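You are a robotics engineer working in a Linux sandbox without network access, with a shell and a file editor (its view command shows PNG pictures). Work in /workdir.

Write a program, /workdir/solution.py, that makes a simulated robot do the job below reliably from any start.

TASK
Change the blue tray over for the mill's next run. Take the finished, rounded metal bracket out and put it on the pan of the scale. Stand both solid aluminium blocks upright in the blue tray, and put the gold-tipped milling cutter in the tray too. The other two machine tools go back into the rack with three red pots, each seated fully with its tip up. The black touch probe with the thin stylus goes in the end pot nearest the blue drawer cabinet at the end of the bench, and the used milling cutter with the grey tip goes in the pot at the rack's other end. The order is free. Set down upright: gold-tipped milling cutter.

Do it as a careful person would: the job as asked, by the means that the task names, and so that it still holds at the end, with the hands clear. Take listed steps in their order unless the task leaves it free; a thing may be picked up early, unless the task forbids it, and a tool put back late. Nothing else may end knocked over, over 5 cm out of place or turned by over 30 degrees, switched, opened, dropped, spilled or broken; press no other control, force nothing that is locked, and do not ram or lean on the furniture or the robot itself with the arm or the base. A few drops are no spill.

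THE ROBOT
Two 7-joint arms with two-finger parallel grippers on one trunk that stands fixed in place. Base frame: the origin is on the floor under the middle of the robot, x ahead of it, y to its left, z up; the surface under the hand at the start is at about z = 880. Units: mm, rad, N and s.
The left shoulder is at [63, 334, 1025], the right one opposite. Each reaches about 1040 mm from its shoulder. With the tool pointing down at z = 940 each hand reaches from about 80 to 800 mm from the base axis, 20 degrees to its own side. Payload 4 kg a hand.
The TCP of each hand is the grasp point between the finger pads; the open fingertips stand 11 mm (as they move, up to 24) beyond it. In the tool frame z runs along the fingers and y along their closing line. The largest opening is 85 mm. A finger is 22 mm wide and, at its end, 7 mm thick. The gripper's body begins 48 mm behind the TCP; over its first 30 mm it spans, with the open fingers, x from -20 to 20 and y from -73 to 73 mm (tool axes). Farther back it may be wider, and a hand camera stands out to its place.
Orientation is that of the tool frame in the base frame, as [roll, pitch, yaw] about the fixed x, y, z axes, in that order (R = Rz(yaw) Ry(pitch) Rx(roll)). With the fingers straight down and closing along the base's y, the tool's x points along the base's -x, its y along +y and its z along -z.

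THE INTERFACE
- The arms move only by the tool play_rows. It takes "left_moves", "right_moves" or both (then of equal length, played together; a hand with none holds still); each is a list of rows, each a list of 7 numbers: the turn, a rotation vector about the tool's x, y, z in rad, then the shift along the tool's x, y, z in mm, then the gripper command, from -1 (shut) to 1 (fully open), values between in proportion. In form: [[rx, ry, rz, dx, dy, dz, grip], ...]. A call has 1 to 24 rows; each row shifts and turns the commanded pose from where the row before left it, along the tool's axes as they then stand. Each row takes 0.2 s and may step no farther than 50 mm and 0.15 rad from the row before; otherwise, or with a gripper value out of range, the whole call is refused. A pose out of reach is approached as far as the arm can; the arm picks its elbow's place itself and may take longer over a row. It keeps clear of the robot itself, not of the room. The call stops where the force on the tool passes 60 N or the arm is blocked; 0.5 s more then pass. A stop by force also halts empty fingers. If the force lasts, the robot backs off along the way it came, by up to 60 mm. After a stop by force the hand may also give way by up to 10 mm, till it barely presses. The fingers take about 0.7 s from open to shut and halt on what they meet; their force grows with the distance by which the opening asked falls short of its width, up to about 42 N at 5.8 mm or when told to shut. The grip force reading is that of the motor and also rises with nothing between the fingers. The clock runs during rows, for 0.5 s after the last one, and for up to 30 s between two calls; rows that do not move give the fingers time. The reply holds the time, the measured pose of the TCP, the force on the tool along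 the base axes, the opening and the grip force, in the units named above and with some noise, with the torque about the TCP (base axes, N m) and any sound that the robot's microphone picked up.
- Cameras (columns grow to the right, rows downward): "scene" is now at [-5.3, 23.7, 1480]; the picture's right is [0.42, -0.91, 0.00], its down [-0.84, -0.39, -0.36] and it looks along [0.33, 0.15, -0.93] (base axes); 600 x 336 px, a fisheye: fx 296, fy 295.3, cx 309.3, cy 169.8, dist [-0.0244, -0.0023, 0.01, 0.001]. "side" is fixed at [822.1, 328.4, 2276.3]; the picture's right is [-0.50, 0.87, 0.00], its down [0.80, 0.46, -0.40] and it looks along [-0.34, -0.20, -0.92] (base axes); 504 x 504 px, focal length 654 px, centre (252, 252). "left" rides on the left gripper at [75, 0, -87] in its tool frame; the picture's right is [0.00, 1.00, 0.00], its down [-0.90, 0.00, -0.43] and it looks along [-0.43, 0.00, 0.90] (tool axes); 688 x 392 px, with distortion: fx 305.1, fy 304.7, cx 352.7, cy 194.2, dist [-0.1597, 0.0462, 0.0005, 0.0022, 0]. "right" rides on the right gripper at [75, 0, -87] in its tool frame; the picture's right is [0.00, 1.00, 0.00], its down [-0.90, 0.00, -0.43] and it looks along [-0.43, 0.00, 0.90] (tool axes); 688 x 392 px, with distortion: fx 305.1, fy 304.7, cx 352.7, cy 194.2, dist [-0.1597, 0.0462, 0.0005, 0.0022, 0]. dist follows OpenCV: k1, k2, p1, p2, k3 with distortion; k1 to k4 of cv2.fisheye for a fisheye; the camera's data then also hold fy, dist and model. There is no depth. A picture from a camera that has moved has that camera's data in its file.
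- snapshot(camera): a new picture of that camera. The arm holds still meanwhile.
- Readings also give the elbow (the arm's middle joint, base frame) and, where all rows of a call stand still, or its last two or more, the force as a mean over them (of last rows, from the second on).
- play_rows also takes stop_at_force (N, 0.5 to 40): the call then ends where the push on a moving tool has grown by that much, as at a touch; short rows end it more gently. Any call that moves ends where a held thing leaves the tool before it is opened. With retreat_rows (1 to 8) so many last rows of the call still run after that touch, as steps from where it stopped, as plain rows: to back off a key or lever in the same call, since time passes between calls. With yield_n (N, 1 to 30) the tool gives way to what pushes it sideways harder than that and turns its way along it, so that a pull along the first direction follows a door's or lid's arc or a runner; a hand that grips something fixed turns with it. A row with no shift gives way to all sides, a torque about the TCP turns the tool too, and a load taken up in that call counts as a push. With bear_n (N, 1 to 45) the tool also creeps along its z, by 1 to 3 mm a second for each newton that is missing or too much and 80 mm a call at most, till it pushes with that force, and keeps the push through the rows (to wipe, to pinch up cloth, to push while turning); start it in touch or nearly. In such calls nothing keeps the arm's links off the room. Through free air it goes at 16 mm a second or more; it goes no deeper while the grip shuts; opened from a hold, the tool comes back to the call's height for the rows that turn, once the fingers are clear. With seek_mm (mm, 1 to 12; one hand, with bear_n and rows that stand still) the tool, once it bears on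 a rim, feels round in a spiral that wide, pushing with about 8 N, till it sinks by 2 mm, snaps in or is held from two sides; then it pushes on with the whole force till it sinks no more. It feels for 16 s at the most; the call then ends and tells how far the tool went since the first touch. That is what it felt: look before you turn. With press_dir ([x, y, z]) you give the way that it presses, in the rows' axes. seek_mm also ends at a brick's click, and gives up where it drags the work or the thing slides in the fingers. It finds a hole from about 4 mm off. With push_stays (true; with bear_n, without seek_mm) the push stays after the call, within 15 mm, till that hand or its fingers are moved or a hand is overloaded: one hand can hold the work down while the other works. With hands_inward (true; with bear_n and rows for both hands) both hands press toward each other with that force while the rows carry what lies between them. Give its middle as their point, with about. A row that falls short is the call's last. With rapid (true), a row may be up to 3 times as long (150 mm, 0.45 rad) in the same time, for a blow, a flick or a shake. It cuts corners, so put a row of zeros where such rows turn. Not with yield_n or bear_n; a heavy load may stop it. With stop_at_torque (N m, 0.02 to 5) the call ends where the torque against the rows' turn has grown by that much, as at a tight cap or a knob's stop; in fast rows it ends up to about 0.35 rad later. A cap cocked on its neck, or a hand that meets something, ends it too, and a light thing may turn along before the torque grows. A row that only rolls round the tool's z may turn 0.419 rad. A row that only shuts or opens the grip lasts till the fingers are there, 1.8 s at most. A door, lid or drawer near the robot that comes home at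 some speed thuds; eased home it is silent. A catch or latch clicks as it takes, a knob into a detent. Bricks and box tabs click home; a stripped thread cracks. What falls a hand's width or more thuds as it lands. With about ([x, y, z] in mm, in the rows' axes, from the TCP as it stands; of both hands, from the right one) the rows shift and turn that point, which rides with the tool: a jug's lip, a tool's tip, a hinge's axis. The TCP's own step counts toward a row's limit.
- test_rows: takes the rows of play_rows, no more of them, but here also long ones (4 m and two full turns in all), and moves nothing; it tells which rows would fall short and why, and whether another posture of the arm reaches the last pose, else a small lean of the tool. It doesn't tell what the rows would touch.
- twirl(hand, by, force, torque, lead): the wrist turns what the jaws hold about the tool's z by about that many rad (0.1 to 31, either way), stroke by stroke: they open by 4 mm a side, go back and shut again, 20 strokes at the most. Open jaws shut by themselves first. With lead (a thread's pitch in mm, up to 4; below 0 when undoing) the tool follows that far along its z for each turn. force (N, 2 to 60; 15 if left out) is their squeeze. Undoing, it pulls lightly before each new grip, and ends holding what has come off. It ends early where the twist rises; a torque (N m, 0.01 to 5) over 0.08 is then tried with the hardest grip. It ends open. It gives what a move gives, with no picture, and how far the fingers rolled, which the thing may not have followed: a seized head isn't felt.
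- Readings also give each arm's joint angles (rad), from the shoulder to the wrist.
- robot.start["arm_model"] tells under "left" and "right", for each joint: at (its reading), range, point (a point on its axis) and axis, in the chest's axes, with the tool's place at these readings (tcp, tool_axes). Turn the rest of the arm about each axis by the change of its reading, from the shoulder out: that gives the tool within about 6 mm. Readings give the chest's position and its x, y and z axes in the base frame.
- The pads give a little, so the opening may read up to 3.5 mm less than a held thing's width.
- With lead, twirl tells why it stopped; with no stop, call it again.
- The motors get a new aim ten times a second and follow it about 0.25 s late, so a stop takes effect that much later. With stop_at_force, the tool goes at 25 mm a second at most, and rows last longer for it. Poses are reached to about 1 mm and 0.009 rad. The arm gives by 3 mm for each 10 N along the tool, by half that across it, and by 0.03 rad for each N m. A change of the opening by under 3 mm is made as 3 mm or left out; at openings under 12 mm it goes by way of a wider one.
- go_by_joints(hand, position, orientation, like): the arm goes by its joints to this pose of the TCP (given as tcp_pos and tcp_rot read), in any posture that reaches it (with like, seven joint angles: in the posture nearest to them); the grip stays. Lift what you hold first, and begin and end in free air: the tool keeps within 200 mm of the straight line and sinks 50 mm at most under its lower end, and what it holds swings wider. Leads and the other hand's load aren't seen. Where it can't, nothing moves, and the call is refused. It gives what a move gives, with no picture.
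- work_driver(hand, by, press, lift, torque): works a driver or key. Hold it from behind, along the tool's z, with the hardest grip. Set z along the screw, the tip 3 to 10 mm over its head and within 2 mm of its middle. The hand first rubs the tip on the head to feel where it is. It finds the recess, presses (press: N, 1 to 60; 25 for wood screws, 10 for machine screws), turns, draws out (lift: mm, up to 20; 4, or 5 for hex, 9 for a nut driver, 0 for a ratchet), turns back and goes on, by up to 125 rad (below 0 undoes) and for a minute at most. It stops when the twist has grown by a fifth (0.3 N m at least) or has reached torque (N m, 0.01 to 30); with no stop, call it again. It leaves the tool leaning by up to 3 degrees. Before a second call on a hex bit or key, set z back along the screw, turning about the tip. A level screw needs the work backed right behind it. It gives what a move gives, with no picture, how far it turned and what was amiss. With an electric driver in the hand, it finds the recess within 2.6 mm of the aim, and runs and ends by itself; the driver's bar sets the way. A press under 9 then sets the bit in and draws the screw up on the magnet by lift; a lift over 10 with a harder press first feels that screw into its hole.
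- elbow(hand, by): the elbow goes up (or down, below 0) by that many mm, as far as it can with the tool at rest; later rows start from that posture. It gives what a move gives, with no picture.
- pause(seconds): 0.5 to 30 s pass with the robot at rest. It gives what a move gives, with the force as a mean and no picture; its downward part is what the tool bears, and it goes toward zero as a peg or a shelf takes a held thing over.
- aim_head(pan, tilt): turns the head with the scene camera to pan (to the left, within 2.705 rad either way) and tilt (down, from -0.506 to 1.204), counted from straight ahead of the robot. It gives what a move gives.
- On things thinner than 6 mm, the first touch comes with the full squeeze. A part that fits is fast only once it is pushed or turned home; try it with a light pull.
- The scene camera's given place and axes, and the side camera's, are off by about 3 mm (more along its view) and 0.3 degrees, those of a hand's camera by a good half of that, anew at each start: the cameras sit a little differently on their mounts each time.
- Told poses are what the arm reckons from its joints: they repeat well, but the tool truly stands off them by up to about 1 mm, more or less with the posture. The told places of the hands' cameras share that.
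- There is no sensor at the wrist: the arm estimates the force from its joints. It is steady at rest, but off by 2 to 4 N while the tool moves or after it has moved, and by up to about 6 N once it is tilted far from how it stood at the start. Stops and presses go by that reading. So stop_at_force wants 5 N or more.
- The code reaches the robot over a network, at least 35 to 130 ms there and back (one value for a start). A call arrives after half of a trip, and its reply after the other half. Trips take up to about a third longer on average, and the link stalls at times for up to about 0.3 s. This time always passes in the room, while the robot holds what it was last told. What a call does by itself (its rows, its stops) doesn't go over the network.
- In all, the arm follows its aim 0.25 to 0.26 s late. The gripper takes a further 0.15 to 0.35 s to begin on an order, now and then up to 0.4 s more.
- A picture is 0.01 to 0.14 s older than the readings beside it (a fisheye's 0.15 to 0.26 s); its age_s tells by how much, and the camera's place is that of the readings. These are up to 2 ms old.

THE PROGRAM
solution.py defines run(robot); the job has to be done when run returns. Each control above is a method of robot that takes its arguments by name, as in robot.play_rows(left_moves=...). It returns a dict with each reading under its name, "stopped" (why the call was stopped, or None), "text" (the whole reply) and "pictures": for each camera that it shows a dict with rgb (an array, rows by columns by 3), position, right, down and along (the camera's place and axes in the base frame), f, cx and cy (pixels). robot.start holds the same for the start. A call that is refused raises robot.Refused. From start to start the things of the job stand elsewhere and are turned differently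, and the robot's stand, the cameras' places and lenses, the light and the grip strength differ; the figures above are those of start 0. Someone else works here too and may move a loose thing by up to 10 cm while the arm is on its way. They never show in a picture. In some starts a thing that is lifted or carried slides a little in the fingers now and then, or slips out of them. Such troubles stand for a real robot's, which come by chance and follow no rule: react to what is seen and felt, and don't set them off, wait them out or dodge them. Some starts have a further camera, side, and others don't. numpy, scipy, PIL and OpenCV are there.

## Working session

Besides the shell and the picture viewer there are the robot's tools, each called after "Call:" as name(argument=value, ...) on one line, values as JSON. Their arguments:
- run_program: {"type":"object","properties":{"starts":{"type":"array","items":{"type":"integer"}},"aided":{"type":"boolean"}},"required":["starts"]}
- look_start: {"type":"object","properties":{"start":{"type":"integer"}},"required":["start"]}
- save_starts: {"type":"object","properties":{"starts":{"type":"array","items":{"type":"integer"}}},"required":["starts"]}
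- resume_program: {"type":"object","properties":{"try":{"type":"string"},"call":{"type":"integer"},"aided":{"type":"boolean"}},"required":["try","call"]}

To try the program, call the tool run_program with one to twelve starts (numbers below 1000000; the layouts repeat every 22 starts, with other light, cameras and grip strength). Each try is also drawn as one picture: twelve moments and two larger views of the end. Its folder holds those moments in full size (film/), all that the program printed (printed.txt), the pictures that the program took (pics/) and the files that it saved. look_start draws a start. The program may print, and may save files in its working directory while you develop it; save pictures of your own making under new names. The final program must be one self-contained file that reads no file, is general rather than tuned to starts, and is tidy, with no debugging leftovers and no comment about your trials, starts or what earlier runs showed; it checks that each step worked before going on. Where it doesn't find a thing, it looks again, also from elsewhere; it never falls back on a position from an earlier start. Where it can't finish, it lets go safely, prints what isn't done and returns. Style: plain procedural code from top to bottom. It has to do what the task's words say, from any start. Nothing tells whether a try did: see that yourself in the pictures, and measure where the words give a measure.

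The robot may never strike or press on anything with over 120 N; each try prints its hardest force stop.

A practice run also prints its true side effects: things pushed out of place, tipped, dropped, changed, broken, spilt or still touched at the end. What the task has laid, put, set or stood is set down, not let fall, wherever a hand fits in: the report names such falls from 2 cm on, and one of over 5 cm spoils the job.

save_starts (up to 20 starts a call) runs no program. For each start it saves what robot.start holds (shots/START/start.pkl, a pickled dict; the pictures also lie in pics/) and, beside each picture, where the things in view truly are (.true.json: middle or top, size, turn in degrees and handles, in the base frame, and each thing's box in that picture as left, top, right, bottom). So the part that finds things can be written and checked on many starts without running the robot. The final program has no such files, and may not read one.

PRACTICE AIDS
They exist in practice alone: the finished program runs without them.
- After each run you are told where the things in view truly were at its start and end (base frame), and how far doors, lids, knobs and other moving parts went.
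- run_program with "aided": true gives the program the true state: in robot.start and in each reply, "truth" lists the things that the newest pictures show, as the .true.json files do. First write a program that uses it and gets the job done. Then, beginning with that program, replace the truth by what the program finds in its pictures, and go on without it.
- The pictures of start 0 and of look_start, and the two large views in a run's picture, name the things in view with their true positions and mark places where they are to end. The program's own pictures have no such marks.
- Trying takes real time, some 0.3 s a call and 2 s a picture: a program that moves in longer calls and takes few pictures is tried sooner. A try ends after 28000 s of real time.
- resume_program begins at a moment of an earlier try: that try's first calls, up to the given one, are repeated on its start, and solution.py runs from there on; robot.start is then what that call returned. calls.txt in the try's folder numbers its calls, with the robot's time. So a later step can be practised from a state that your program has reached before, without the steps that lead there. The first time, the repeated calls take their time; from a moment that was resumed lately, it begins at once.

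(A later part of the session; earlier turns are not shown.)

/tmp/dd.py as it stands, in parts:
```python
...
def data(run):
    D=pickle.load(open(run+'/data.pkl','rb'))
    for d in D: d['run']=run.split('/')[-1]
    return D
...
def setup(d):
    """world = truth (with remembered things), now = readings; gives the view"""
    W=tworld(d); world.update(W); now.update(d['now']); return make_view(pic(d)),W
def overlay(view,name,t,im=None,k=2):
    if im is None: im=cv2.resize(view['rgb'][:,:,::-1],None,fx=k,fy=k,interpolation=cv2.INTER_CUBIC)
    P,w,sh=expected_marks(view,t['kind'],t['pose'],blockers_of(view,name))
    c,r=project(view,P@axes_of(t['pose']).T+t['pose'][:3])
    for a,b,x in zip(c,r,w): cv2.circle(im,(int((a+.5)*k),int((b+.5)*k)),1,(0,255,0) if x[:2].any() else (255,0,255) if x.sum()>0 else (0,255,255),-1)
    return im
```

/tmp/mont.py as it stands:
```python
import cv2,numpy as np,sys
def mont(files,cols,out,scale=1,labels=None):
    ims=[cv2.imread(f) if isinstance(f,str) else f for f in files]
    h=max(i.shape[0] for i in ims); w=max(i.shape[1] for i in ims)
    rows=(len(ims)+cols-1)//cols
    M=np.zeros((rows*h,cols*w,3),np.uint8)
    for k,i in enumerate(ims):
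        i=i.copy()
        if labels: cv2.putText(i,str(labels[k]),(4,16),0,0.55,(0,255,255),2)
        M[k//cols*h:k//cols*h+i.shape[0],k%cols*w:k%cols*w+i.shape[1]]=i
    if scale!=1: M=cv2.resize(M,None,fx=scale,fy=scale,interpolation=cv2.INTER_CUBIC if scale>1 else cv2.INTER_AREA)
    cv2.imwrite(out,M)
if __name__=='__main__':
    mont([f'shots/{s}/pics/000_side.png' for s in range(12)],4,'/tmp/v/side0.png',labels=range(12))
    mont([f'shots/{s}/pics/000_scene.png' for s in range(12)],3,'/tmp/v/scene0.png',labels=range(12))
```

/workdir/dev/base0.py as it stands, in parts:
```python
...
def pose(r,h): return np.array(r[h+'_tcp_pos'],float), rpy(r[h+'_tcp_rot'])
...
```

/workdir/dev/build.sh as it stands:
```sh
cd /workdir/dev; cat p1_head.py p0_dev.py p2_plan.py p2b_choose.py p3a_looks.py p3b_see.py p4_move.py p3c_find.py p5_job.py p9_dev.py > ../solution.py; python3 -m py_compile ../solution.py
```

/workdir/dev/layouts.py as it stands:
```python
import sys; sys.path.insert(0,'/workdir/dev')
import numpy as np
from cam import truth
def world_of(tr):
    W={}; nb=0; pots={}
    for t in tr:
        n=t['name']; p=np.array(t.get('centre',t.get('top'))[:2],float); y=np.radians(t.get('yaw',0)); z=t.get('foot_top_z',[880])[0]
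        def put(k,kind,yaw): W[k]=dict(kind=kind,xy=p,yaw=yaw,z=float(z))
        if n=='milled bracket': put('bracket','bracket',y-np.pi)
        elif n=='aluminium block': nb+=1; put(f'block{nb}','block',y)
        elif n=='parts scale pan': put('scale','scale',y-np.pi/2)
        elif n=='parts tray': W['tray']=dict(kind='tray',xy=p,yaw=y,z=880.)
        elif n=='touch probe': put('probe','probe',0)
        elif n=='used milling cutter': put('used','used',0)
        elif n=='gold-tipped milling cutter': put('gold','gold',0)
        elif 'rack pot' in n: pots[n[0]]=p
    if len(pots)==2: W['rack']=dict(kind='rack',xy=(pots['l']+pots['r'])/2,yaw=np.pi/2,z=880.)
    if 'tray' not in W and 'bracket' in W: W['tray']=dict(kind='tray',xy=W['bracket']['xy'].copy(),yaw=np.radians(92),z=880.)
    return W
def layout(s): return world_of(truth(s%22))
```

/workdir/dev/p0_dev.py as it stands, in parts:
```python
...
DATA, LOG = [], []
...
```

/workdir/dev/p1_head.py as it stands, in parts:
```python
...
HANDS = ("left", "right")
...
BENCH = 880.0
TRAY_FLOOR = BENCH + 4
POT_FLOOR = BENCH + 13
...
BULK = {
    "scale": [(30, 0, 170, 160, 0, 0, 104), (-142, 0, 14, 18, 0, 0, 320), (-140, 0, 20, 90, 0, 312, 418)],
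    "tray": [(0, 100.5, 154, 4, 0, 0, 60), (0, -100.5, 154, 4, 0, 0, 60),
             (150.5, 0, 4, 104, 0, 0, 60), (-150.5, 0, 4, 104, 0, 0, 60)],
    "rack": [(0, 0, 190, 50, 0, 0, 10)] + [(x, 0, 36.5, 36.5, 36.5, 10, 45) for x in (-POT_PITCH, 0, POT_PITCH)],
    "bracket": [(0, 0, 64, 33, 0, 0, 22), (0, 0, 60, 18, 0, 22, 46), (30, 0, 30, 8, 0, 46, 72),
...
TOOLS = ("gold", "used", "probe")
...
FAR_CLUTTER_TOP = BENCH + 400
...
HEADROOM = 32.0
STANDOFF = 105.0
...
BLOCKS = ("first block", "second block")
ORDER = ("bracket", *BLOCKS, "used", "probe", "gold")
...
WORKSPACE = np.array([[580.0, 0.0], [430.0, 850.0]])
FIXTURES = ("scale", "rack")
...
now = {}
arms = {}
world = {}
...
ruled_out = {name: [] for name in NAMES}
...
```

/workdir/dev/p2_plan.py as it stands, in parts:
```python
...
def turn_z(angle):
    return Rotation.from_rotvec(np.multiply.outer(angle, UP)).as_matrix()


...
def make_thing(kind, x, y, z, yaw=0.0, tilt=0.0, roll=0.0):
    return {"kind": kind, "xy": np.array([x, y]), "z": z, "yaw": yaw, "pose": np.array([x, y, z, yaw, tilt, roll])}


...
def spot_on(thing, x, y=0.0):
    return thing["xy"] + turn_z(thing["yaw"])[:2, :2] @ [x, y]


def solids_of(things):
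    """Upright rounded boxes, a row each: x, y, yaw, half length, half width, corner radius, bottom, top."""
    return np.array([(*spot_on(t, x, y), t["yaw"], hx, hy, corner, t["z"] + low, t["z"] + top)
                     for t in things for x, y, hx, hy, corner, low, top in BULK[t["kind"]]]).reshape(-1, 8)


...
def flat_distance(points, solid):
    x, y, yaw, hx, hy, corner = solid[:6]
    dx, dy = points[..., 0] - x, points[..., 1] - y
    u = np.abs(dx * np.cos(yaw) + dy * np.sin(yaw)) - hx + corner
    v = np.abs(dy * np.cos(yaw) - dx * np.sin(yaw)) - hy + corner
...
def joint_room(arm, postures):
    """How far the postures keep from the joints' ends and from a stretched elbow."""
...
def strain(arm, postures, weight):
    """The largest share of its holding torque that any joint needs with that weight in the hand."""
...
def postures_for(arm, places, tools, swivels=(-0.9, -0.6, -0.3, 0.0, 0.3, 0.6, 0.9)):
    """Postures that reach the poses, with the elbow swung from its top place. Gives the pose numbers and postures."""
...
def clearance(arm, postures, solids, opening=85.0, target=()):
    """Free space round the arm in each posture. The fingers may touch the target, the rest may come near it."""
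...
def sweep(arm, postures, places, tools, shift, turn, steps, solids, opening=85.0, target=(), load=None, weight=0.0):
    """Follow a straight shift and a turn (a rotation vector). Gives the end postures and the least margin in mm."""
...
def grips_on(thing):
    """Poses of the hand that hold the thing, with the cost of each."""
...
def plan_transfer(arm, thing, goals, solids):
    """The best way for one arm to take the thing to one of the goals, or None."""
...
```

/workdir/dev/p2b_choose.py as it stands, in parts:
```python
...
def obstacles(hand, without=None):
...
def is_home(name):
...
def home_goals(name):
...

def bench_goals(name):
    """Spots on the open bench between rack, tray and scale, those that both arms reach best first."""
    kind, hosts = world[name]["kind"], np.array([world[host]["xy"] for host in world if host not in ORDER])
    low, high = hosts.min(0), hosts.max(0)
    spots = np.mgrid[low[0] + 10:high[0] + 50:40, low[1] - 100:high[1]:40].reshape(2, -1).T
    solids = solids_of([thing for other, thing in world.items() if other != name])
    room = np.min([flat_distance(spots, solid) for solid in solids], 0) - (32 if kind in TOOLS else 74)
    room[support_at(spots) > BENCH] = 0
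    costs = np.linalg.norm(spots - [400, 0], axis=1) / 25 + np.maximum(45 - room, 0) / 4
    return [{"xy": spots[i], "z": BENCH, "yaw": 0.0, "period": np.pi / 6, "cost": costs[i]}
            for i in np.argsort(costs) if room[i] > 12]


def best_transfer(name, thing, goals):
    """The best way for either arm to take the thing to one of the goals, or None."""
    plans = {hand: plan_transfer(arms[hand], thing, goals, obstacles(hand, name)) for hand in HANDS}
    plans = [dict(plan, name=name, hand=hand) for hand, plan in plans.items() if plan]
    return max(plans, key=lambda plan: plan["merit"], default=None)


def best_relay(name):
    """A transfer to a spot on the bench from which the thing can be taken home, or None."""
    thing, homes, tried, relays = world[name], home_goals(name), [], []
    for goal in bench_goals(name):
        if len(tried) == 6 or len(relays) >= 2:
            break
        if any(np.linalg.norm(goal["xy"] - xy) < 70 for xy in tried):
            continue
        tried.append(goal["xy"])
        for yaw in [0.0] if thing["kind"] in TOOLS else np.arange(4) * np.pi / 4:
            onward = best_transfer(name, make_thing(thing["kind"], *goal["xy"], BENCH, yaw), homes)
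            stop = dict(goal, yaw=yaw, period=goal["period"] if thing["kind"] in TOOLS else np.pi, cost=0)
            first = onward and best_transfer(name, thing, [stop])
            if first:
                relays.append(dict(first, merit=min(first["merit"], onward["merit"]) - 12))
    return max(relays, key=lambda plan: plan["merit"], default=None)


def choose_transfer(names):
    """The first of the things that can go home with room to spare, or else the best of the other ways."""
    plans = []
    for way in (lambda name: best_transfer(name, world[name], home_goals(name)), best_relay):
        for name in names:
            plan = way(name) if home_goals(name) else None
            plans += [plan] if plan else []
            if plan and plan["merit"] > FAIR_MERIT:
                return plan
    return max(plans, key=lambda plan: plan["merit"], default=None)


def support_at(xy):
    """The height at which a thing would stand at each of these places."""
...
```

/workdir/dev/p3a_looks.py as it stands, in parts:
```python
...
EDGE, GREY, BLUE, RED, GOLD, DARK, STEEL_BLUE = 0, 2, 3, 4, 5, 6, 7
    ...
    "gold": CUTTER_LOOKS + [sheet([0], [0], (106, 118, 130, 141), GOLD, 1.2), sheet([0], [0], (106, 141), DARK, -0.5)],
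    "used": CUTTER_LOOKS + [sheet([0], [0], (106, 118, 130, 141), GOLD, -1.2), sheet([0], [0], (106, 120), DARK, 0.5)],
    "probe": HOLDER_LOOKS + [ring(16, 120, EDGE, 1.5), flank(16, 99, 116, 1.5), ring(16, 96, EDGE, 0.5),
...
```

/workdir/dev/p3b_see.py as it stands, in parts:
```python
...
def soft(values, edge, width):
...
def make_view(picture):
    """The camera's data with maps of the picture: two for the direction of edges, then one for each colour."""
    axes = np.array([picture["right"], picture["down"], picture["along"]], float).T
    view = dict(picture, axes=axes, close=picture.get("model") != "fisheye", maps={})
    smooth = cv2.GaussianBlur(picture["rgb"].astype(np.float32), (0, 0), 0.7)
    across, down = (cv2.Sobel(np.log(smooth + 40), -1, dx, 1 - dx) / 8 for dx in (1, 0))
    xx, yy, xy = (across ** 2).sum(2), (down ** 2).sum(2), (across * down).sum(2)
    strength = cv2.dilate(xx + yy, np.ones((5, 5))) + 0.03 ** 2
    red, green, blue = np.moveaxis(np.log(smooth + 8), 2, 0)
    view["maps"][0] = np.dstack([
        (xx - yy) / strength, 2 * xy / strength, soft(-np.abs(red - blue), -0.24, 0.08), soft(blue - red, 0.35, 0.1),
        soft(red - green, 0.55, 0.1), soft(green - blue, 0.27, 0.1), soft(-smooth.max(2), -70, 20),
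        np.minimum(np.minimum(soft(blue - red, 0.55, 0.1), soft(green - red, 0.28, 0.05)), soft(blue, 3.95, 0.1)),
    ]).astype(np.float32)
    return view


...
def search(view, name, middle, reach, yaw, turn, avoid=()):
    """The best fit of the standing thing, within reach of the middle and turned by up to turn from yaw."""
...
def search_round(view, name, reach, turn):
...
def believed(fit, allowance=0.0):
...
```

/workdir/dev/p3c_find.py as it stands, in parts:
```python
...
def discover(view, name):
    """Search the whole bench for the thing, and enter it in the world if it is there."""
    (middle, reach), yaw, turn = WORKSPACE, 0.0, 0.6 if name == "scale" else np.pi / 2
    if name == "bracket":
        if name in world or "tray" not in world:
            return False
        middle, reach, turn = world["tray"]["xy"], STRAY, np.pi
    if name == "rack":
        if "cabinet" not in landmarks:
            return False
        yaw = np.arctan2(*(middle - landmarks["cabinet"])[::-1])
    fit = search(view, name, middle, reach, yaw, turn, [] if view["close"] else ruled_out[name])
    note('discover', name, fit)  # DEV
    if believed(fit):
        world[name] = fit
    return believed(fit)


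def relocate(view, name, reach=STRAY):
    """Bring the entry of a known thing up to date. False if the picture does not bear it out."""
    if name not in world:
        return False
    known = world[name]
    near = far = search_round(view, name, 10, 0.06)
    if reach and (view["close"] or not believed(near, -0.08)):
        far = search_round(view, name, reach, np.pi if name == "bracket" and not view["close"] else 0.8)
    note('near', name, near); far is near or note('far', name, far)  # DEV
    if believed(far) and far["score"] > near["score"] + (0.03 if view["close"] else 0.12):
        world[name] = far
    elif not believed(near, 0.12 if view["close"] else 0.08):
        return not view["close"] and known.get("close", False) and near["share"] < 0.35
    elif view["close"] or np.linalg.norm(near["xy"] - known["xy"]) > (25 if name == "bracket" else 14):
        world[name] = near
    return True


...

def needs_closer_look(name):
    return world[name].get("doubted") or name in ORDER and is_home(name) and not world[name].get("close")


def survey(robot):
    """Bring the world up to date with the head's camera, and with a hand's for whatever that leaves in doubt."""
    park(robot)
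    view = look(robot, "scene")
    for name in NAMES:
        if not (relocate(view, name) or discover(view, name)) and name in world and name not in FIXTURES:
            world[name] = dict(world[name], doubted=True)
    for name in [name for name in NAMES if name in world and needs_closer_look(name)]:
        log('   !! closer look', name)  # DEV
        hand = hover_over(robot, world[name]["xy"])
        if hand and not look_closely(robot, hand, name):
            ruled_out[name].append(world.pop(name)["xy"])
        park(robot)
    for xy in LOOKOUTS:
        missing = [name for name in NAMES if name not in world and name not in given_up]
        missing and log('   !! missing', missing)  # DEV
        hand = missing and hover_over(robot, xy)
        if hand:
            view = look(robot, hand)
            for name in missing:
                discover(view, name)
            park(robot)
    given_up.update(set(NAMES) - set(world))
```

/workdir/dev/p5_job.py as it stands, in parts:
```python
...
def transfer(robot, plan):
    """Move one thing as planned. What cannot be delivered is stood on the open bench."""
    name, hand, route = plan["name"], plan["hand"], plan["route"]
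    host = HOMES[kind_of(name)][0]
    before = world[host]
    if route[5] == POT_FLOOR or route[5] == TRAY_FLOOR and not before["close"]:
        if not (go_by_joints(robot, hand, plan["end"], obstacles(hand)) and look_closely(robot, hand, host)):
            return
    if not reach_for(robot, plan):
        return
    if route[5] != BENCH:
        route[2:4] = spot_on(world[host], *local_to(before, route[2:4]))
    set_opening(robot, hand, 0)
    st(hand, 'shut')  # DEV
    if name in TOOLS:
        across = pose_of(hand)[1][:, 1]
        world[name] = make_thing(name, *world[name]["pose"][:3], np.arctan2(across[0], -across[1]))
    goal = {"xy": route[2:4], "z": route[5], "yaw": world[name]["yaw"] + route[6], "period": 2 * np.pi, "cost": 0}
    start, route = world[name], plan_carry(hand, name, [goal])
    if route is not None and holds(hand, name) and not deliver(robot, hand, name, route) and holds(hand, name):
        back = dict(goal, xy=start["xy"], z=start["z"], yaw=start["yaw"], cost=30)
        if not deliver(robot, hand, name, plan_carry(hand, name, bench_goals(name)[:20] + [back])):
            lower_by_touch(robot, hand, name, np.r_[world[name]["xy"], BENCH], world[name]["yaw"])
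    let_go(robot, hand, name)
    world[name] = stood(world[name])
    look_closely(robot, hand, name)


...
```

```bash
cd /workdir; cat > /tmp/v4.py <<'E'
import sys; sys.path.insert(0,'/tmp')
from dd import *
ims=[]
for r in ('012_start131','011_start14'):
    D=data('/workdir/runs/'+r); view,W=setup(D[3]); t=W['used']
    f=search_round(view,'used',10,0); g=search(view,'used',*WORKSPACE,0,0); print(f['score'],f['share'],f['xy'],g['score'],g['share'],g['xy'])
    im=overlay(view,'used',f); overlay(view,'used',g,im); ims.append(im[:400])
mont(ims,1,'/tmp/v/a.png')
E
python3 /tmp/v4.py
cat > /tmp/t4.py <<'E'
import sys; sys.argv=['x','b']; exec(open('/tmp/t3.py').read())
def load(s):
    world.clear()
    for k,t in layout(s).items(): world[{'block1':BLOCKS[0],'block2':BLOCKS[1]}.get(k,k)]=make_thing(t['kind'],*t['xy'],t['z'],t['yaw'])
for s in (4,14):
  for HEADROOM,FAR_CLUTTER_TOP in((32,1280),(26,1280),(32,1090),(26,1090)):
    load(s); p=best_transfer('bracket',world['bracket'],home_goals('bracket')); q=best_relay('bracket')
    print(s,HEADROOM,FAR_CLUTTER_TOP,p and (p['hand'],p['merit']),q and (q['hand'],q['merit'],q['route']),flush=True)
  print({k:v['pose'][:4] for k,v in world.items()})
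E
python3 /tmp/t4.py
```

```text
0.35758162 1.0 [ 808.8  -207.36] 0.4363269 1.0 [291.82 853.86]
0.41848147 1.0 [ 906.24 -167.76] 0.4851498 1.0 [158.2  285.66]
4 32 1280 None None
4 26 1280 None None
4 32 1090 None None
4 26 1090 None None
{'bracket': array([ 660.  , -150.  ,  884.  ,   -1.57]), 'scale': array([670., 380., 880.,   0.]), 'first block': array([418.  , 216.  , 880.  ,   2.39]), 'tray': array([ 660.  , -150.  ,  880.  ,    1.61]), 'second block': array([567.  ,  76.  , 880.  ,  -0.33]), 'used': array([826., -80., 880.,   0.]), 'probe': array([716., 137., 880.,   0.]), 'gold': array([ 390., -150.,  893.,    0.]), 'rack': array([ 390.  , -150.  ,  880.  ,    1.57])}
14 32 1280 None ('right', np.float64(-23.5685799693524), array([ 537.5 ,   50.  ,  400.  ,  300.  , 1016.  ,  880.  ,   -0.79,    4.58]))
14 26 1280 None ('right', np.float64(-23.418589811086), array([ 537.5 ,   50.  ,  400.  ,  300.  , 1010.  ,  880.  ,   -0.79,    4.43]))
14 32 1090 None ('right', np.float64(-23.5685799693524), array([ 537.5 ,   50.  ,  400.  ,  300.  , 1016.  ,  880.  ,   -0.79,    4.58]))
14 26 1090 None ('right', np.float64(-23.418589811086), array([ 537.5 ,   50.  ,  400.  ,  300.  , 1010.  ,  880.  ,   -0.79,    4.43]))
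{'bracket': array([ 675.  , -200.  ,  884.  ,   -1.57]), 'scale': array([685., 330., 880.,   0.]), 'first block': array([421.  , 115.  , 880.  ,   1.59]), 'tray': array([ 675.  , -200.  ,  880.  ,    1.61]), 'second block': array([563.  ,  37.  , 880.  ,   1.48]), 'used': array([ 906., -171.,  880.,    0.]), 'probe': array([853., -45., 880.,   0.]), 'gold': array([ 390., -200.,  893.,    0.]), 'rack': array([ 390.  , -200.  ,  880.  ,    1.57])}
```

View /tmp/v/a.png

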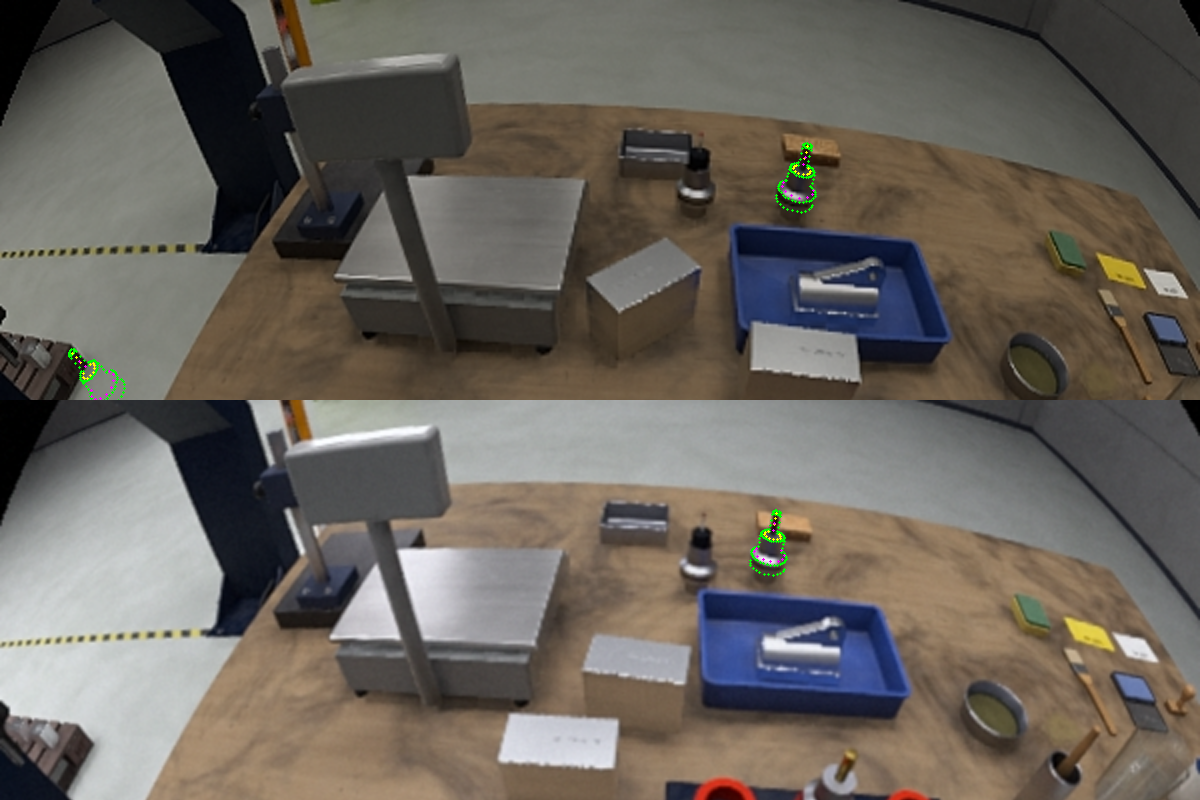

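```bash
cd /workdir; cat > /tmp/t5.py <<'E'
import sys; sys.argv=['x','b']; exec(open('/tmp/t3.py').read())
def load(s):
    world.clear()
    for k,t in layout(s).items(): world[{'block1':BLOCKS[0],'block2':BLOCKS[1]}.get(k,k)]=make_thing(t['kind'],*t['xy'],t['z'],t['yaw'])
load(4)
for n,u in(('used',120),('probe',-120)): world[n]=make_thing(n,*spot_on(world['rack'],u),POT_FLOOR)
print([(g['xy'],round(g['cost'])) for g in bench_goals('bracket')])
t=world['bracket']
for hand in HANDS:
    arm=arms[hand]; solids=obstacles(hand,'bracket')
    places,tools,costs=grips_on(t); back=STANDOFF*tools[:,:,2]; grip,above=postures_for(arm,places-back,tools)
    holding,margin=sweep(arm,above,(places-back)[grip],tools[grip],back[grip],np.zeros(3),4,solids,target=solids_of([t]))
    for g in np.unique(grip):
        i=np.flatnonzero(grip==g); j=i[margin[i].argmax()]
        print(hand,g,'margin %.0f'%margin[j],'clear %.0f'%clearance(arm,holding[j][None],solids,target=solids_of([t]))[0],'room %.2f'%joint_room(arm,holding[j][None])[0],'strain %.2f'%strain(arm,holding[j][None],10.5)[0],holding[j])
    for g in bench_goals('bracket'):
        for yaw in np.arange(4)*np.pi/4:
            p=plan_transfer(arm,t,[dict(g,yaw=yaw,period=np.pi)],solids); q=plan_transfer(arm,make_thing('bracket',*g['xy'],BENCH,yaw),home_goals('bracket'),solids)
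            print('   ',g['xy'],'%.2f'%yaw,p and round(p['merit']),q and round(q['merit']),end=';')
        print()
E
python3 /tmp/t5.py
```

```text
[]
left 6 margin 51 clear 53 room 0.51 strain 1.01 [ 0.42  0.99 -0.01  0.81 -0.79  1.11  1.43]
right 0 margin 52 clear 52 room 0.56 strain 0.90 [ 0.41  0.84  0.34  0.86 -0.25  1.47 -1.72]
right 1 margin 52 clear 52 room 0.56 strain 0.90 [ 0.41  0.84  0.34  0.86 -0.25  1.47  1.42]
right 3 margin 52 clear 52 room 0.67 strain 0.88 [ 0.15  0.79 -0.01  0.97 -0.26  1.34  1.47]
right 5 margin 52 clear 52 room 0.49 strain 0.87 [ 0.36  0.86  0.75  1.09 -1.05  1.55  1.93]
right 7 margin 13 clear 42 room 0.39 strain 0.88 [ 0.25  0.91  0.74  1.16 -1.28  1.65  2.09]
```

```bash
cd /workdir/dev; python3 - <<'E'
s=open('p2b_choose.py').read()
a=s.index('def bench_goals'); b=s.index('def best_transfer')
s=s[:a]+'''def bench_goals(name):
    """Free spots on the bench among rack, tray and scale, well apart, those that both arms reach best first."""
    kind, hosts = world[name]["kind"], np.array([world[host]["xy"] for host in world if host not in ORDER])
    low, high = hosts.min(0), hosts.max(0)
    spots = np.mgrid[low[0]:high[0] + 50:15, low[1] - 100:high[1] + 50:15].reshape(2, -1).T
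    solids = solids_of([thing for other, thing in world.items() if other != name])
    half = np.max([part[2:4] for part in BULK[kind]], 0)
    footprint, options, goals = np.mgrid[-1:1:9j, -1:1:5j].reshape(2, -1).T * half, [], []
    for yaw in [0.0] if kind in TOOLS else np.arange(4) * np.pi / 4:
        covered = spots[:, None] + footprint @ turn_z(yaw)[:2, :2].T
        room = np.min([flat_distance(covered, solid).min(1) for solid in solids], 0)
        free = (room > 12) & (support_at(spots) == BENCH) & (covered[..., 0].min(1) > low[0] - 55)
        costs = np.linalg.norm(spots - [400, 0], axis=1) / 25 + np.maximum(45 - room, 0) / 3
        options += [{"xy": xy, "z": BENCH, "yaw": yaw, "period": np.pi / 6 if kind in TOOLS else np.pi, "cost": cost}
                    for xy, cost in zip(spots[free], costs[free])]
    for option in sorted(options, key=lambda option: option["cost"]):
        if all(goal["yaw"] != option["yaw"] or np.linalg.norm(goal["xy"] - option["xy"]) > 60 for goal in goals):
            goals.append(option)
    return goals[:20]


'''+s[b:]
a=s.index('def best_relay'); b=s.index('def choose_transfer')
s=s[:a]+'''def best_relay(name):
    """A transfer to a spot on the bench from which the thing can be taken home, or None."""
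    thing, homes, relays = world[name], home_goals(name), []
    for goal in bench_goals(name):
        onward = best_transfer(name, make_thing(thing["kind"], *goal["xy"], BENCH, goal["yaw"]), homes)
        first = onward and best_transfer(name, thing, [dict(goal, cost=0)])
        if first:
            relays.append(dict(first, merit=min(first["merit"], onward["merit"]) - 12))
        if len(relays) == 3:
            break
    return max(relays, key=lambda plan: plan["merit"], default=None)


'''+s[b:]
open('p2b_choose.py','w').write(s)
s=open('p5_job.py').read()
s=s.replace('bench_goals(name)[:20] + [back]','bench_goals(name) + [back]')
open('p5_job.py','w').write(s)
s=open('p3b_see.py').read()
s=s.replace('soft(green - blue, 0.27, 0.1)','soft(green - blue, 0.32, 0.2)')
open('p3b_see.py','w').write(s)
s=open('p3a_looks.py').read()
s=s.replace('(106, 118, 130, 141), GOLD, -1.2)','(104, 112, 126, 141), GOLD, -1)')
open('p3a_looks.py','w').write(s)
s=open('p3c_find.py').read()
s=s.replace('''    if name == "bracket":
        if name in world or''','''    if name in ORDER and {"scale", "tray", "rack"} <= set(world):
        hosts = np.array([world[host]["xy"] for host in ("scale", "tray", "rack")])
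        low, high = hosts.min(0) - [80, 330], hosts.max(0) + [380, 180]
        middle, reach = (low + high) / 2, (high - low) / 2
    if name == "bracket":
        if name in world or''')
open('p3c_find.py','w').write(s)
E
cd /workdir; export OMP_NUM_THREADS=1 OPENBLAS_NUM_THREADS=1; (timeout 570 python3 /tmp/t3.py b 4 9 21 > /tmp/o0 2>&1 & timeout 570 python3 /tmp/t3.py b 14 16 > /tmp/o1 2>&1; wait); cat /tmp/o0 /tmp/o1 | sort -n
```

```text
4 us r l0.78 m13 | pr l l0.62 m5 | br* r l0.26 m-12 | br l l0.52 m0 | fi* l l0.0 m-4 | fi r l0.68 m8 | se* l l0.26 m-4 | se r l0.68 m8 | go r l0.62 m3 80s
9 br l l0.52 m10 | fi r l0.0 m12 | us l l0.62 m21 | pr r l0.62 m17 | se* l l0.0 m-2 | se r l0.0 m14 | go r l0.62 m3 44s
14 br* r l0.52 m-2 | br l l0.52 m15 | fi r l0.68 m6 | se r l0.68 m-1 | go r l0.62 m5 | us r l0.95 m1 | pr r l0.78 m-8 89s
16 br l l0.0 m23 | se l l0.68 m-2 | us l l0.62 m17 | fi* l l0.0 m-5 | fi r l0.68 m7 | go l l0.62 m3 | pr l l0.62 m-4 72s
21 br r l0.78 m1 | fi r l0.68 m-2 | us r l0.62 m18 | pr r l0.62 m12 | se* l l0.26 m-2 | se r l0.26 m10 | go r l0.0 m3 36s
```

```bash
cd /workdir; cat > /tmp/v5.py <<'E'
import sys; sys.path.insert(0,'/tmp')
from dd import *
R={}
for r in sorted(glob.glob('/workdir/runs/01[12]_*'))[int(sys.argv[1])::2]:
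    S=[d for d in data(r) if d['tag']=='survey']
    for i,d in enumerate(S):
        view,W=setup(d); now.pop('truth',0); W0=dict(world)
        for n in W:
            if W[n]['pose'][4]>.1: continue
            world.clear(); world.update(W0); f=search_round(view,n,10,.06); neg=np.nan
            if n in TOOLS and i in(0,len(S)-1):
                del world[n]; ruled_out[n]=[W[n]['xy']]; discover(view,n); neg=float(LOG[-1].split('score')[1].split()[0]); ruled_out[n]=[]
            R.setdefault((f['kind'],int(W[n]['z'])//4*4),[]).append((f['score'],f['share'],neg,np.linalg.norm(f['xy']-W[n]['xy'])))
pickle.dump(R,open('/tmp/o%s.pkl'%sys.argv[1],'wb'))
E
export OMP_NUM_THREADS=1 OPENBLAS_NUM_THREADS=1; (timeout 550 python3 /tmp/v5.py 0 & timeout 550 python3 /tmp/v5.py 1 ; wait); python3 - <<'E'
import pickle,numpy as np
np.set_printoptions(precision=2,suppress=True)
A,B=(pickle.load(open(f'/tmp/o{i}.pkl','rb')) for i in(0,1))
for k in sorted({*A,*B}):
    v=np.array(A.get(k,[])+B.get(k,[])); n=v[~np.isnan(v[:,2]),2]
    print(k,len(v),'pos',np.percentile(v[:,0],[0,5,50]),'share',v[:,1].min().round(2),'neg',np.percentile(n,[50,90,100]) if len(n) else '','err',np.percentile(v[:,3],[50,100]))
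E
```

```text
('block', 880) 101 pos [0.6  0.63 0.68] share 0.93 neg  err [3.76 8.89]
('block', 884) 135 pos [0.59 0.66 0.71] share 0.91 neg  err [3.74 9.95]
('bracket', 880) 1 pos [0.44 0.44 0.44] share 1.0 neg  err [9.4 9.4]
('bracket', 884) 20 pos [0.44 0.44 0.47] share 1.0 neg  err [3.95 9.84]
('bracket', 984) 97 pos [0.38 0.39 0.46] share 0.83 neg  err [ 7.56 31.68]
('gold', 884) 16 pos [0.49 0.49 0.57] share 1.0 neg [0.24 0.3  0.31] err [3.49 9.65]
('gold', 892) 102 pos [0.52 0.54 0.6 ] share 1.0 neg [0.23 0.28 0.31] err [3.29 8.75]
('probe', 880) 74 pos [0.44 0.47 0.52] share 0.9 neg [0.31 0.41 0.48] err [ 4.12 10.39]
('probe', 892) 44 pos [0.45 0.45 0.52] share 1.0 neg [0.27 0.41 0.48] err [2.53 9.78]
('rack', 880) 118 pos [0.36 0.47 0.64] share 0.41 neg  err [3.87 9.51]
('scale', 880) 118 pos [0.5  0.53 0.56] share 0.91 neg  err [ 3.69 10.73]
('tray', 880) 116 pos [0.5  0.54 0.64] share 0.59 neg  err [ 4.48 12.15]
('used', 880) 53 pos [0.4  0.44 0.56] share 0.99 neg [0.39 0.43 0.5 ] err [ 5.16 10.5 ]
('used', 892) 59 pos [0.49 0.57 0.62] share 1.0 neg [0.39 0.41 0.42] err [2.75 8.11]
```

```bash
cd /workdir/dev; python3 - <<'E'
s=open('p3c_find.py').read()
s=s.replace('''    return world[name].get("doubted") or name in ORDER and is_home(name) and not world[name].get("close")
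''','''    """Whether the entry is in doubt, or rests on the head's camera alone though it is faint or counts as done."""
    thing = world[name]
    return thing.get("doubted") or name in ORDER and not thing["close"] and (is_home(name) or not believed(thing, -0.04))
''')
s=s.replace('known.get("close", False)','known["close"]')
open('p3c_find.py','w').write(s)
E
sh build.sh; sed -n '/^def transfer/,$p' p5_job.py
```

```text
def transfer(robot, plan):
    """Move one thing as planned. What cannot be delivered is stood on the open bench."""
    name, hand, route = plan["name"], plan["hand"], plan["route"]
    host = HOMES[kind_of(name)][0]
    before = world[host]
    if route[5] == POT_FLOOR or route[5] == TRAY_FLOOR and not before["close"]:
        if not (go_by_joints(robot, hand, plan["end"], obstacles(hand)) and look_closely(robot, hand, host)):
            return
    if not reach_for(robot, plan):
        return
    if route[5] != BENCH:
        route[2:4] = spot_on(world[host], *local_to(before, route[2:4]))
    set_opening(robot, hand, 0)
    st(hand, 'shut')  # DEV
    if name in TOOLS:
        across = pose_of(hand)[1][:, 1]
        world[name] = make_thing(name, *world[name]["pose"][:3], np.arctan2(across[0], -across[1]))
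    goal = {"xy": route[2:4], "z": route[5], "yaw": world[name]["yaw"] + route[6], "period": 2 * np.pi, "cost": 0}
    start, route = world[name], plan_carry(hand, name, [goal])
    if route is not None and holds(hand, name) and not deliver(robot, hand, name, route) and holds(hand, name):
        back = dict(goal, xy=start["xy"], z=start["z"], yaw=start["yaw"], cost=30)
        if not deliver(robot, hand, name, plan_carry(hand, name, bench_goals(name) + [back])):
            lower_by_touch(robot, hand, name, np.r_[world[name]["xy"], BENCH], world[name]["yaw"])
    let_go(robot, hand, name)
    world[name] = stood(world[name])
    look_closely(robot, hand, name)


def run(robot):
    now.update(robot.start)
    arms.update({hand: make_arm(robot.start, hand) for hand in HANDS})
    find_scale(robot)
    park(robot)
    find_cabinet(robot)
    command(robot.aim_head, pan=0.1, tilt=0.9)
    park(robot)
    discover(look(robot, "scene"), "scale")
    for _ in range(MOST_TRANSFERS):
        survey(robot)
        left = [name for name in ORDER if not is_home(name) and name in world]
        plan = choose_transfer([name for name in left if name != "gold" or not {"bracket", *BLOCKS} & set(left)])
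        if not plan:
            break
        log('==', plan['name'], plan['hand'], 'lean', GRIPS[world[plan['name']]['kind']][plan['grip'] // (12 if plan['name'] in TOOLS else 2)][0], plan['route'], 'merit %.0f' % plan['merit'])  # DEV
        transfer(robot, plan)
    left = [name for name in ORDER if not is_home(name)]
    print("Not done: " + ", ".join(left) if left else "The tray is changed over.")
```

```bash
cd /workdir/dev; python3 - <<'E'
s=open('p3c_find.py').read()
a=s.index('def needs_closer_look'); b=s.index('def survey')
s=s[:a]+'''def needs_closer_look(name):
    """Whether the entry is in doubt, or rests on the head's camera though it is faint, counts as done or is the tray."""
    thing = world[name]
    if thing.get("doubted") or thing["close"] or name in FIXTURES:
        return thing.get("doubted")
    return name == "tray" or is_home(name) or not believed(thing, -0.04)


'''+s[b:]
open('p3c_find.py','w').write(s)
s=open('p5_job.py').read()
s=s.replace('''    if route[5] == POT_FLOOR or route[5] == TRAY_FLOOR and not before["close"]:''','''    if route[5] == POT_FLOOR:''')
open('p5_job.py','w').write(s)
s=open('p2_plan.py').read()
s=s.replace('''    return {"kind": kind, "xy": np.array([x, y]), "z": z, "yaw": yaw, "pose": np.array([x, y, z, yaw, tilt, roll])}''','''    pose = np.array([x, y, z, yaw, tilt, roll], float)
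    return {"kind": kind, "pose": pose, "xy": pose[:2], "z": z, "yaw": yaw, "close": False}''')
open('p2_plan.py','w').write(s)
E
sh build.sh
```

```text
(no output)
```

Call:
run_program(starts=[134,146,158], aided=true)

```text
start 134: the program ran to its end; ended at 517 s after 229 calls; force stops 0; side effects: none; picture: runs/013_start134/film.png
truly, at the start (base frame, mm): milled bracket middle [570.0, -148.0, 932.0], turned 90.0 degrees; parts scale pan top [580.0, 382.0, 985.0], turned 90.0 degrees; aluminium block middle [418.0, 55.0, 930.0], turned 3.0 degrees; parts tray top [570.0, -148.0, 884.0], turned 92.0 degrees; aluminium block middle [563.0, 125.0, 930.0], turned 64.0 degrees; used milling cutter middle [745.0, -133.0, 951.0], turned 123.0 degrees; right tool rack pot top [340.0, -80.0, 892.0], turned 90.0 degrees; touch probe middle [703.0, 94.0, 958.0], turned -50.0 degrees; left tool rack pot top [340.0, -320.0, 892.0], turned 90.0 degrees; gold-tipped milling cutter middle [340.0, -200.0, 964.0], turned 90.0 degrees; parts tray middle [570.0, -148.0, 910.0], turned 92.0 degrees; oil brush middle [380.0, -550.0, 979.0], turned 90.0 degrees; brush pot middle [380.0, -550.0, 935.0], turned 90.0 degrees; oil dish middle [550.0, -530.0, 898.0], turned 90.0 degrees; parts scale middle [600.0, 382.0, 1090.0], turned 90.0 degrees
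truly, at the end (base frame, mm): milled bracket middle [584.0, 389.0, 1033.0], turned -93.0 degrees; parts scale pan top [580.0, 382.0, 985.0], turned 90.0 degrees; aluminium block middle [572.0, -244.0, 934.0], turned 1.0 degrees; aluminium block middle [567.0, -48.0, 934.0], turned 2.0 degrees; used milling cutter middle [341.0, -82.0, 964.0], turned 65.0 degrees; right tool rack pot top [340.0, -80.0, 892.0], turned 90.0 degrees; touch probe middle [340.0, -318.0, 971.0], turned -113.0 degrees; left tool rack pot top [340.0, -320.0, 892.0], turned 90.0 degrees; gold-tipped milling cutter middle [530.0, -151.0, 955.0], turned 32.0 degrees; oil brush middle [380.0, -550.0, 979.0], turned 90.0 degrees; brush pot middle [380.0, -550.0, 935.0], turned 90.0 degrees; measuring jug middle [400.0, -750.0, 952.0], turned 110.0 degrees
truly, parts that move: height gauge slider slides from 0 (shut) to 160 (open) mm: 2.3 at the start, 2.3 to 2.3 on the way, 2.3 at the end; parts scale tare button slides from 0 (shut) to 2 (open) mm: -0 at the start, -0 to -0 on the way, -0 at the end
50    !! closer look tray
93    !! closer look second block
358    !! stop seek stopped in row 3 (right hand): it sank and bears again, or is held from two sides; the commanded pose is now the measured one
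The tray is changed over.
sim 517 s, real 512 s, 40 pictures brl fir sel usr prl gol

start 146: the program ran to its end; ended at 593 s after 230 calls; force stops 0; side effects: none; picture: runs/013_start146/film.png
truly, at the start (base frame, mm): milled bracket middle [675.0, -200.0, 932.0], turned 90.0 degrees; parts scale pan top [685.0, 330.0, 985.0], turned 90.0 degrees; aluminium block middle [421.0, 115.0, 930.0], turned 91.0 degrees; parts tray top [675.0, -200.0, 884.0], turned 92.0 degrees; aluminium block middle [563.0, 37.0, 930.0], turned 85.0 degrees; used milling cutter middle [906.0, -171.0, 951.0], turned -116.0 degrees; right tool rack pot top [390.0, -80.0, 892.0], turned 90.0 degrees; touch probe middle [853.0, -45.0, 958.0], turned -139.0 degrees; left tool rack pot top [390.0, -320.0, 892.0], turned 90.0 degrees; gold-tipped milling cutter middle [390.0, -200.0, 964.0], turned 90.0 degrees; oil brush middle [430.0, -550.0, 979.0], turned 90.0 degrees; brush pot middle [430.0, -550.0, 935.0], turned 90.0 degrees; measuring jug middle [450.0, -750.0, 952.0], turned 110.0 degrees; lid middle [460.0, -960.0, 1063.0], turned 90.0 degrees; oil dish middle [600.0, -530.0, 898.0], turned 90.0 degrees; parts scale middle [705.0, 330.0, 1090.0], turned 90.0 degrees
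truly, at the end (base frame, mm): milled bracket middle [703.0, 271.0, 1033.0], turned 61.0 degrees; parts scale pan top [685.0, 330.0, 985.0], turned 90.0 degrees; aluminium block middle [674.0, -291.0, 934.0], turned 1.0 degrees; parts tray top [675.0, -200.0, 884.0], turned 92.0 degrees; aluminium block middle [658.0, -106.0, 934.0], turned 2.0 degrees; used milling cutter middle [390.0, -81.0, 964.0], turned -25.0 degrees; right tool rack pot top [390.0, -80.0, 892.0], turned 90.0 degrees; touch probe middle [390.0, -320.0, 971.0], turned 160.0 degrees; left tool rack pot top [390.0, -320.0, 892.0], turned 90.0 degrees; gold-tipped milling cutter middle [675.0, -199.0, 955.0], turned 93.0 degrees; oil brush middle [430.0, -550.0, 979.0], turned 90.0 degrees; brush pot middle [430.0, -550.0, 935.0], turned 90.0 degrees
truly, parts that move: height gauge slider slides from 0 (shut) to 160 (open) mm: 2.3 at the start, 2.3 to 2.3 on the way, 2.3 at the end; parts scale tare button slides from 0 (shut) to 2 (open) mm: -0 at the start, -0 to -0 on the way, -0 at the end
46    !! closer look tray
The tray is changed over.
sim 592 s, real 618 s, 42 pictures brr brl fir ser gor usr prl

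start 158: the program ran to its end; ended at 822 s after 344 calls; force stops 0; side effects: none; picture: runs/013_start158/film.png
truly, at the start (base frame, mm): milled bracket middle [660.0, -150.0, 932.0], turned 90.0 degrees; parts scale pan top [670.0, 380.0, 985.0], turned 90.0 degrees; aluminium block middle [418.0, 216.0, 930.0], turned 137.0 degrees; parts tray top [660.0, -150.0, 884.0], turned 92.0 degrees; aluminium block middle [567.0, 76.0, 930.0], turned -19.0 degrees; used milling cutter middle [826.0, -80.0, 951.0], turned 43.0 degrees; right tool rack pot top [390.0, -30.0, 892.0], turned 90.0 degrees; touch probe middle [716.0, 137.0, 958.0], turned 82.0 degrees; left tool rack pot top [390.0, -270.0, 892.0], turned 90.0 degrees; gold-tipped milling cutter middle [390.0, -150.0, 964.0], turned 90.0 degrees; oil brush middle [430.0, -500.0, 979.0], turned 90.0 degrees; parts tray middle [660.0, -150.0, 910.0], turned 92.0 degrees
truly, at the end (base frame, mm): milled bracket middle [695.0, 322.0, 1033.0], turned 59.0 degrees; parts scale pan top [670.0, 380.0, 985.0], turned 90.0 degrees; aluminium block middle [667.0, -245.0, 934.0], turned -179.0 degrees; parts tray top [660.0, -150.0, 884.0], turned 92.0 degrees; aluminium block middle [660.0, -53.0, 934.0], turned -178.0 degrees; used milling cutter middle [390.0, -29.0, 964.0], turned -16.0 degrees; right tool rack pot top [390.0, -30.0, 892.0], turned 90.0 degrees; touch probe middle [388.0, -269.0, 971.0], turned 52.0 degrees; left tool rack pot top [390.0, -270.0, 892.0], turned 90.0 degrees; gold-tipped milling cutter middle [620.0, -154.0, 955.0], turned 31.0 degrees; oil brush middle [430.0, -500.0, 979.0], turned 90.0 degrees
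truly, parts that move: height gauge slider slides from 0 (shut) to 160 (open) mm: 2.3 at the start, 2.3 to 2.3 on the way, 2.3 at the end; parts scale tare button slides from 0 (shut) to 2 (open) mm: -0 at the start, -0 to -0 on the way, -0 at the end
49    !! closer look tray
488    !! stop move stopped in row 6 (right hand): the held thing left the tool; the commanded pose is now the measured one
604    !! stop move stopped in row 8 (left hand): the held thing left the tool; the commanded pose is now the measured one
The tray is changed over.
sim 821 s, real 775 s, 58 pictures usr prl brr brl fil fir fir sel sel ser gor
```

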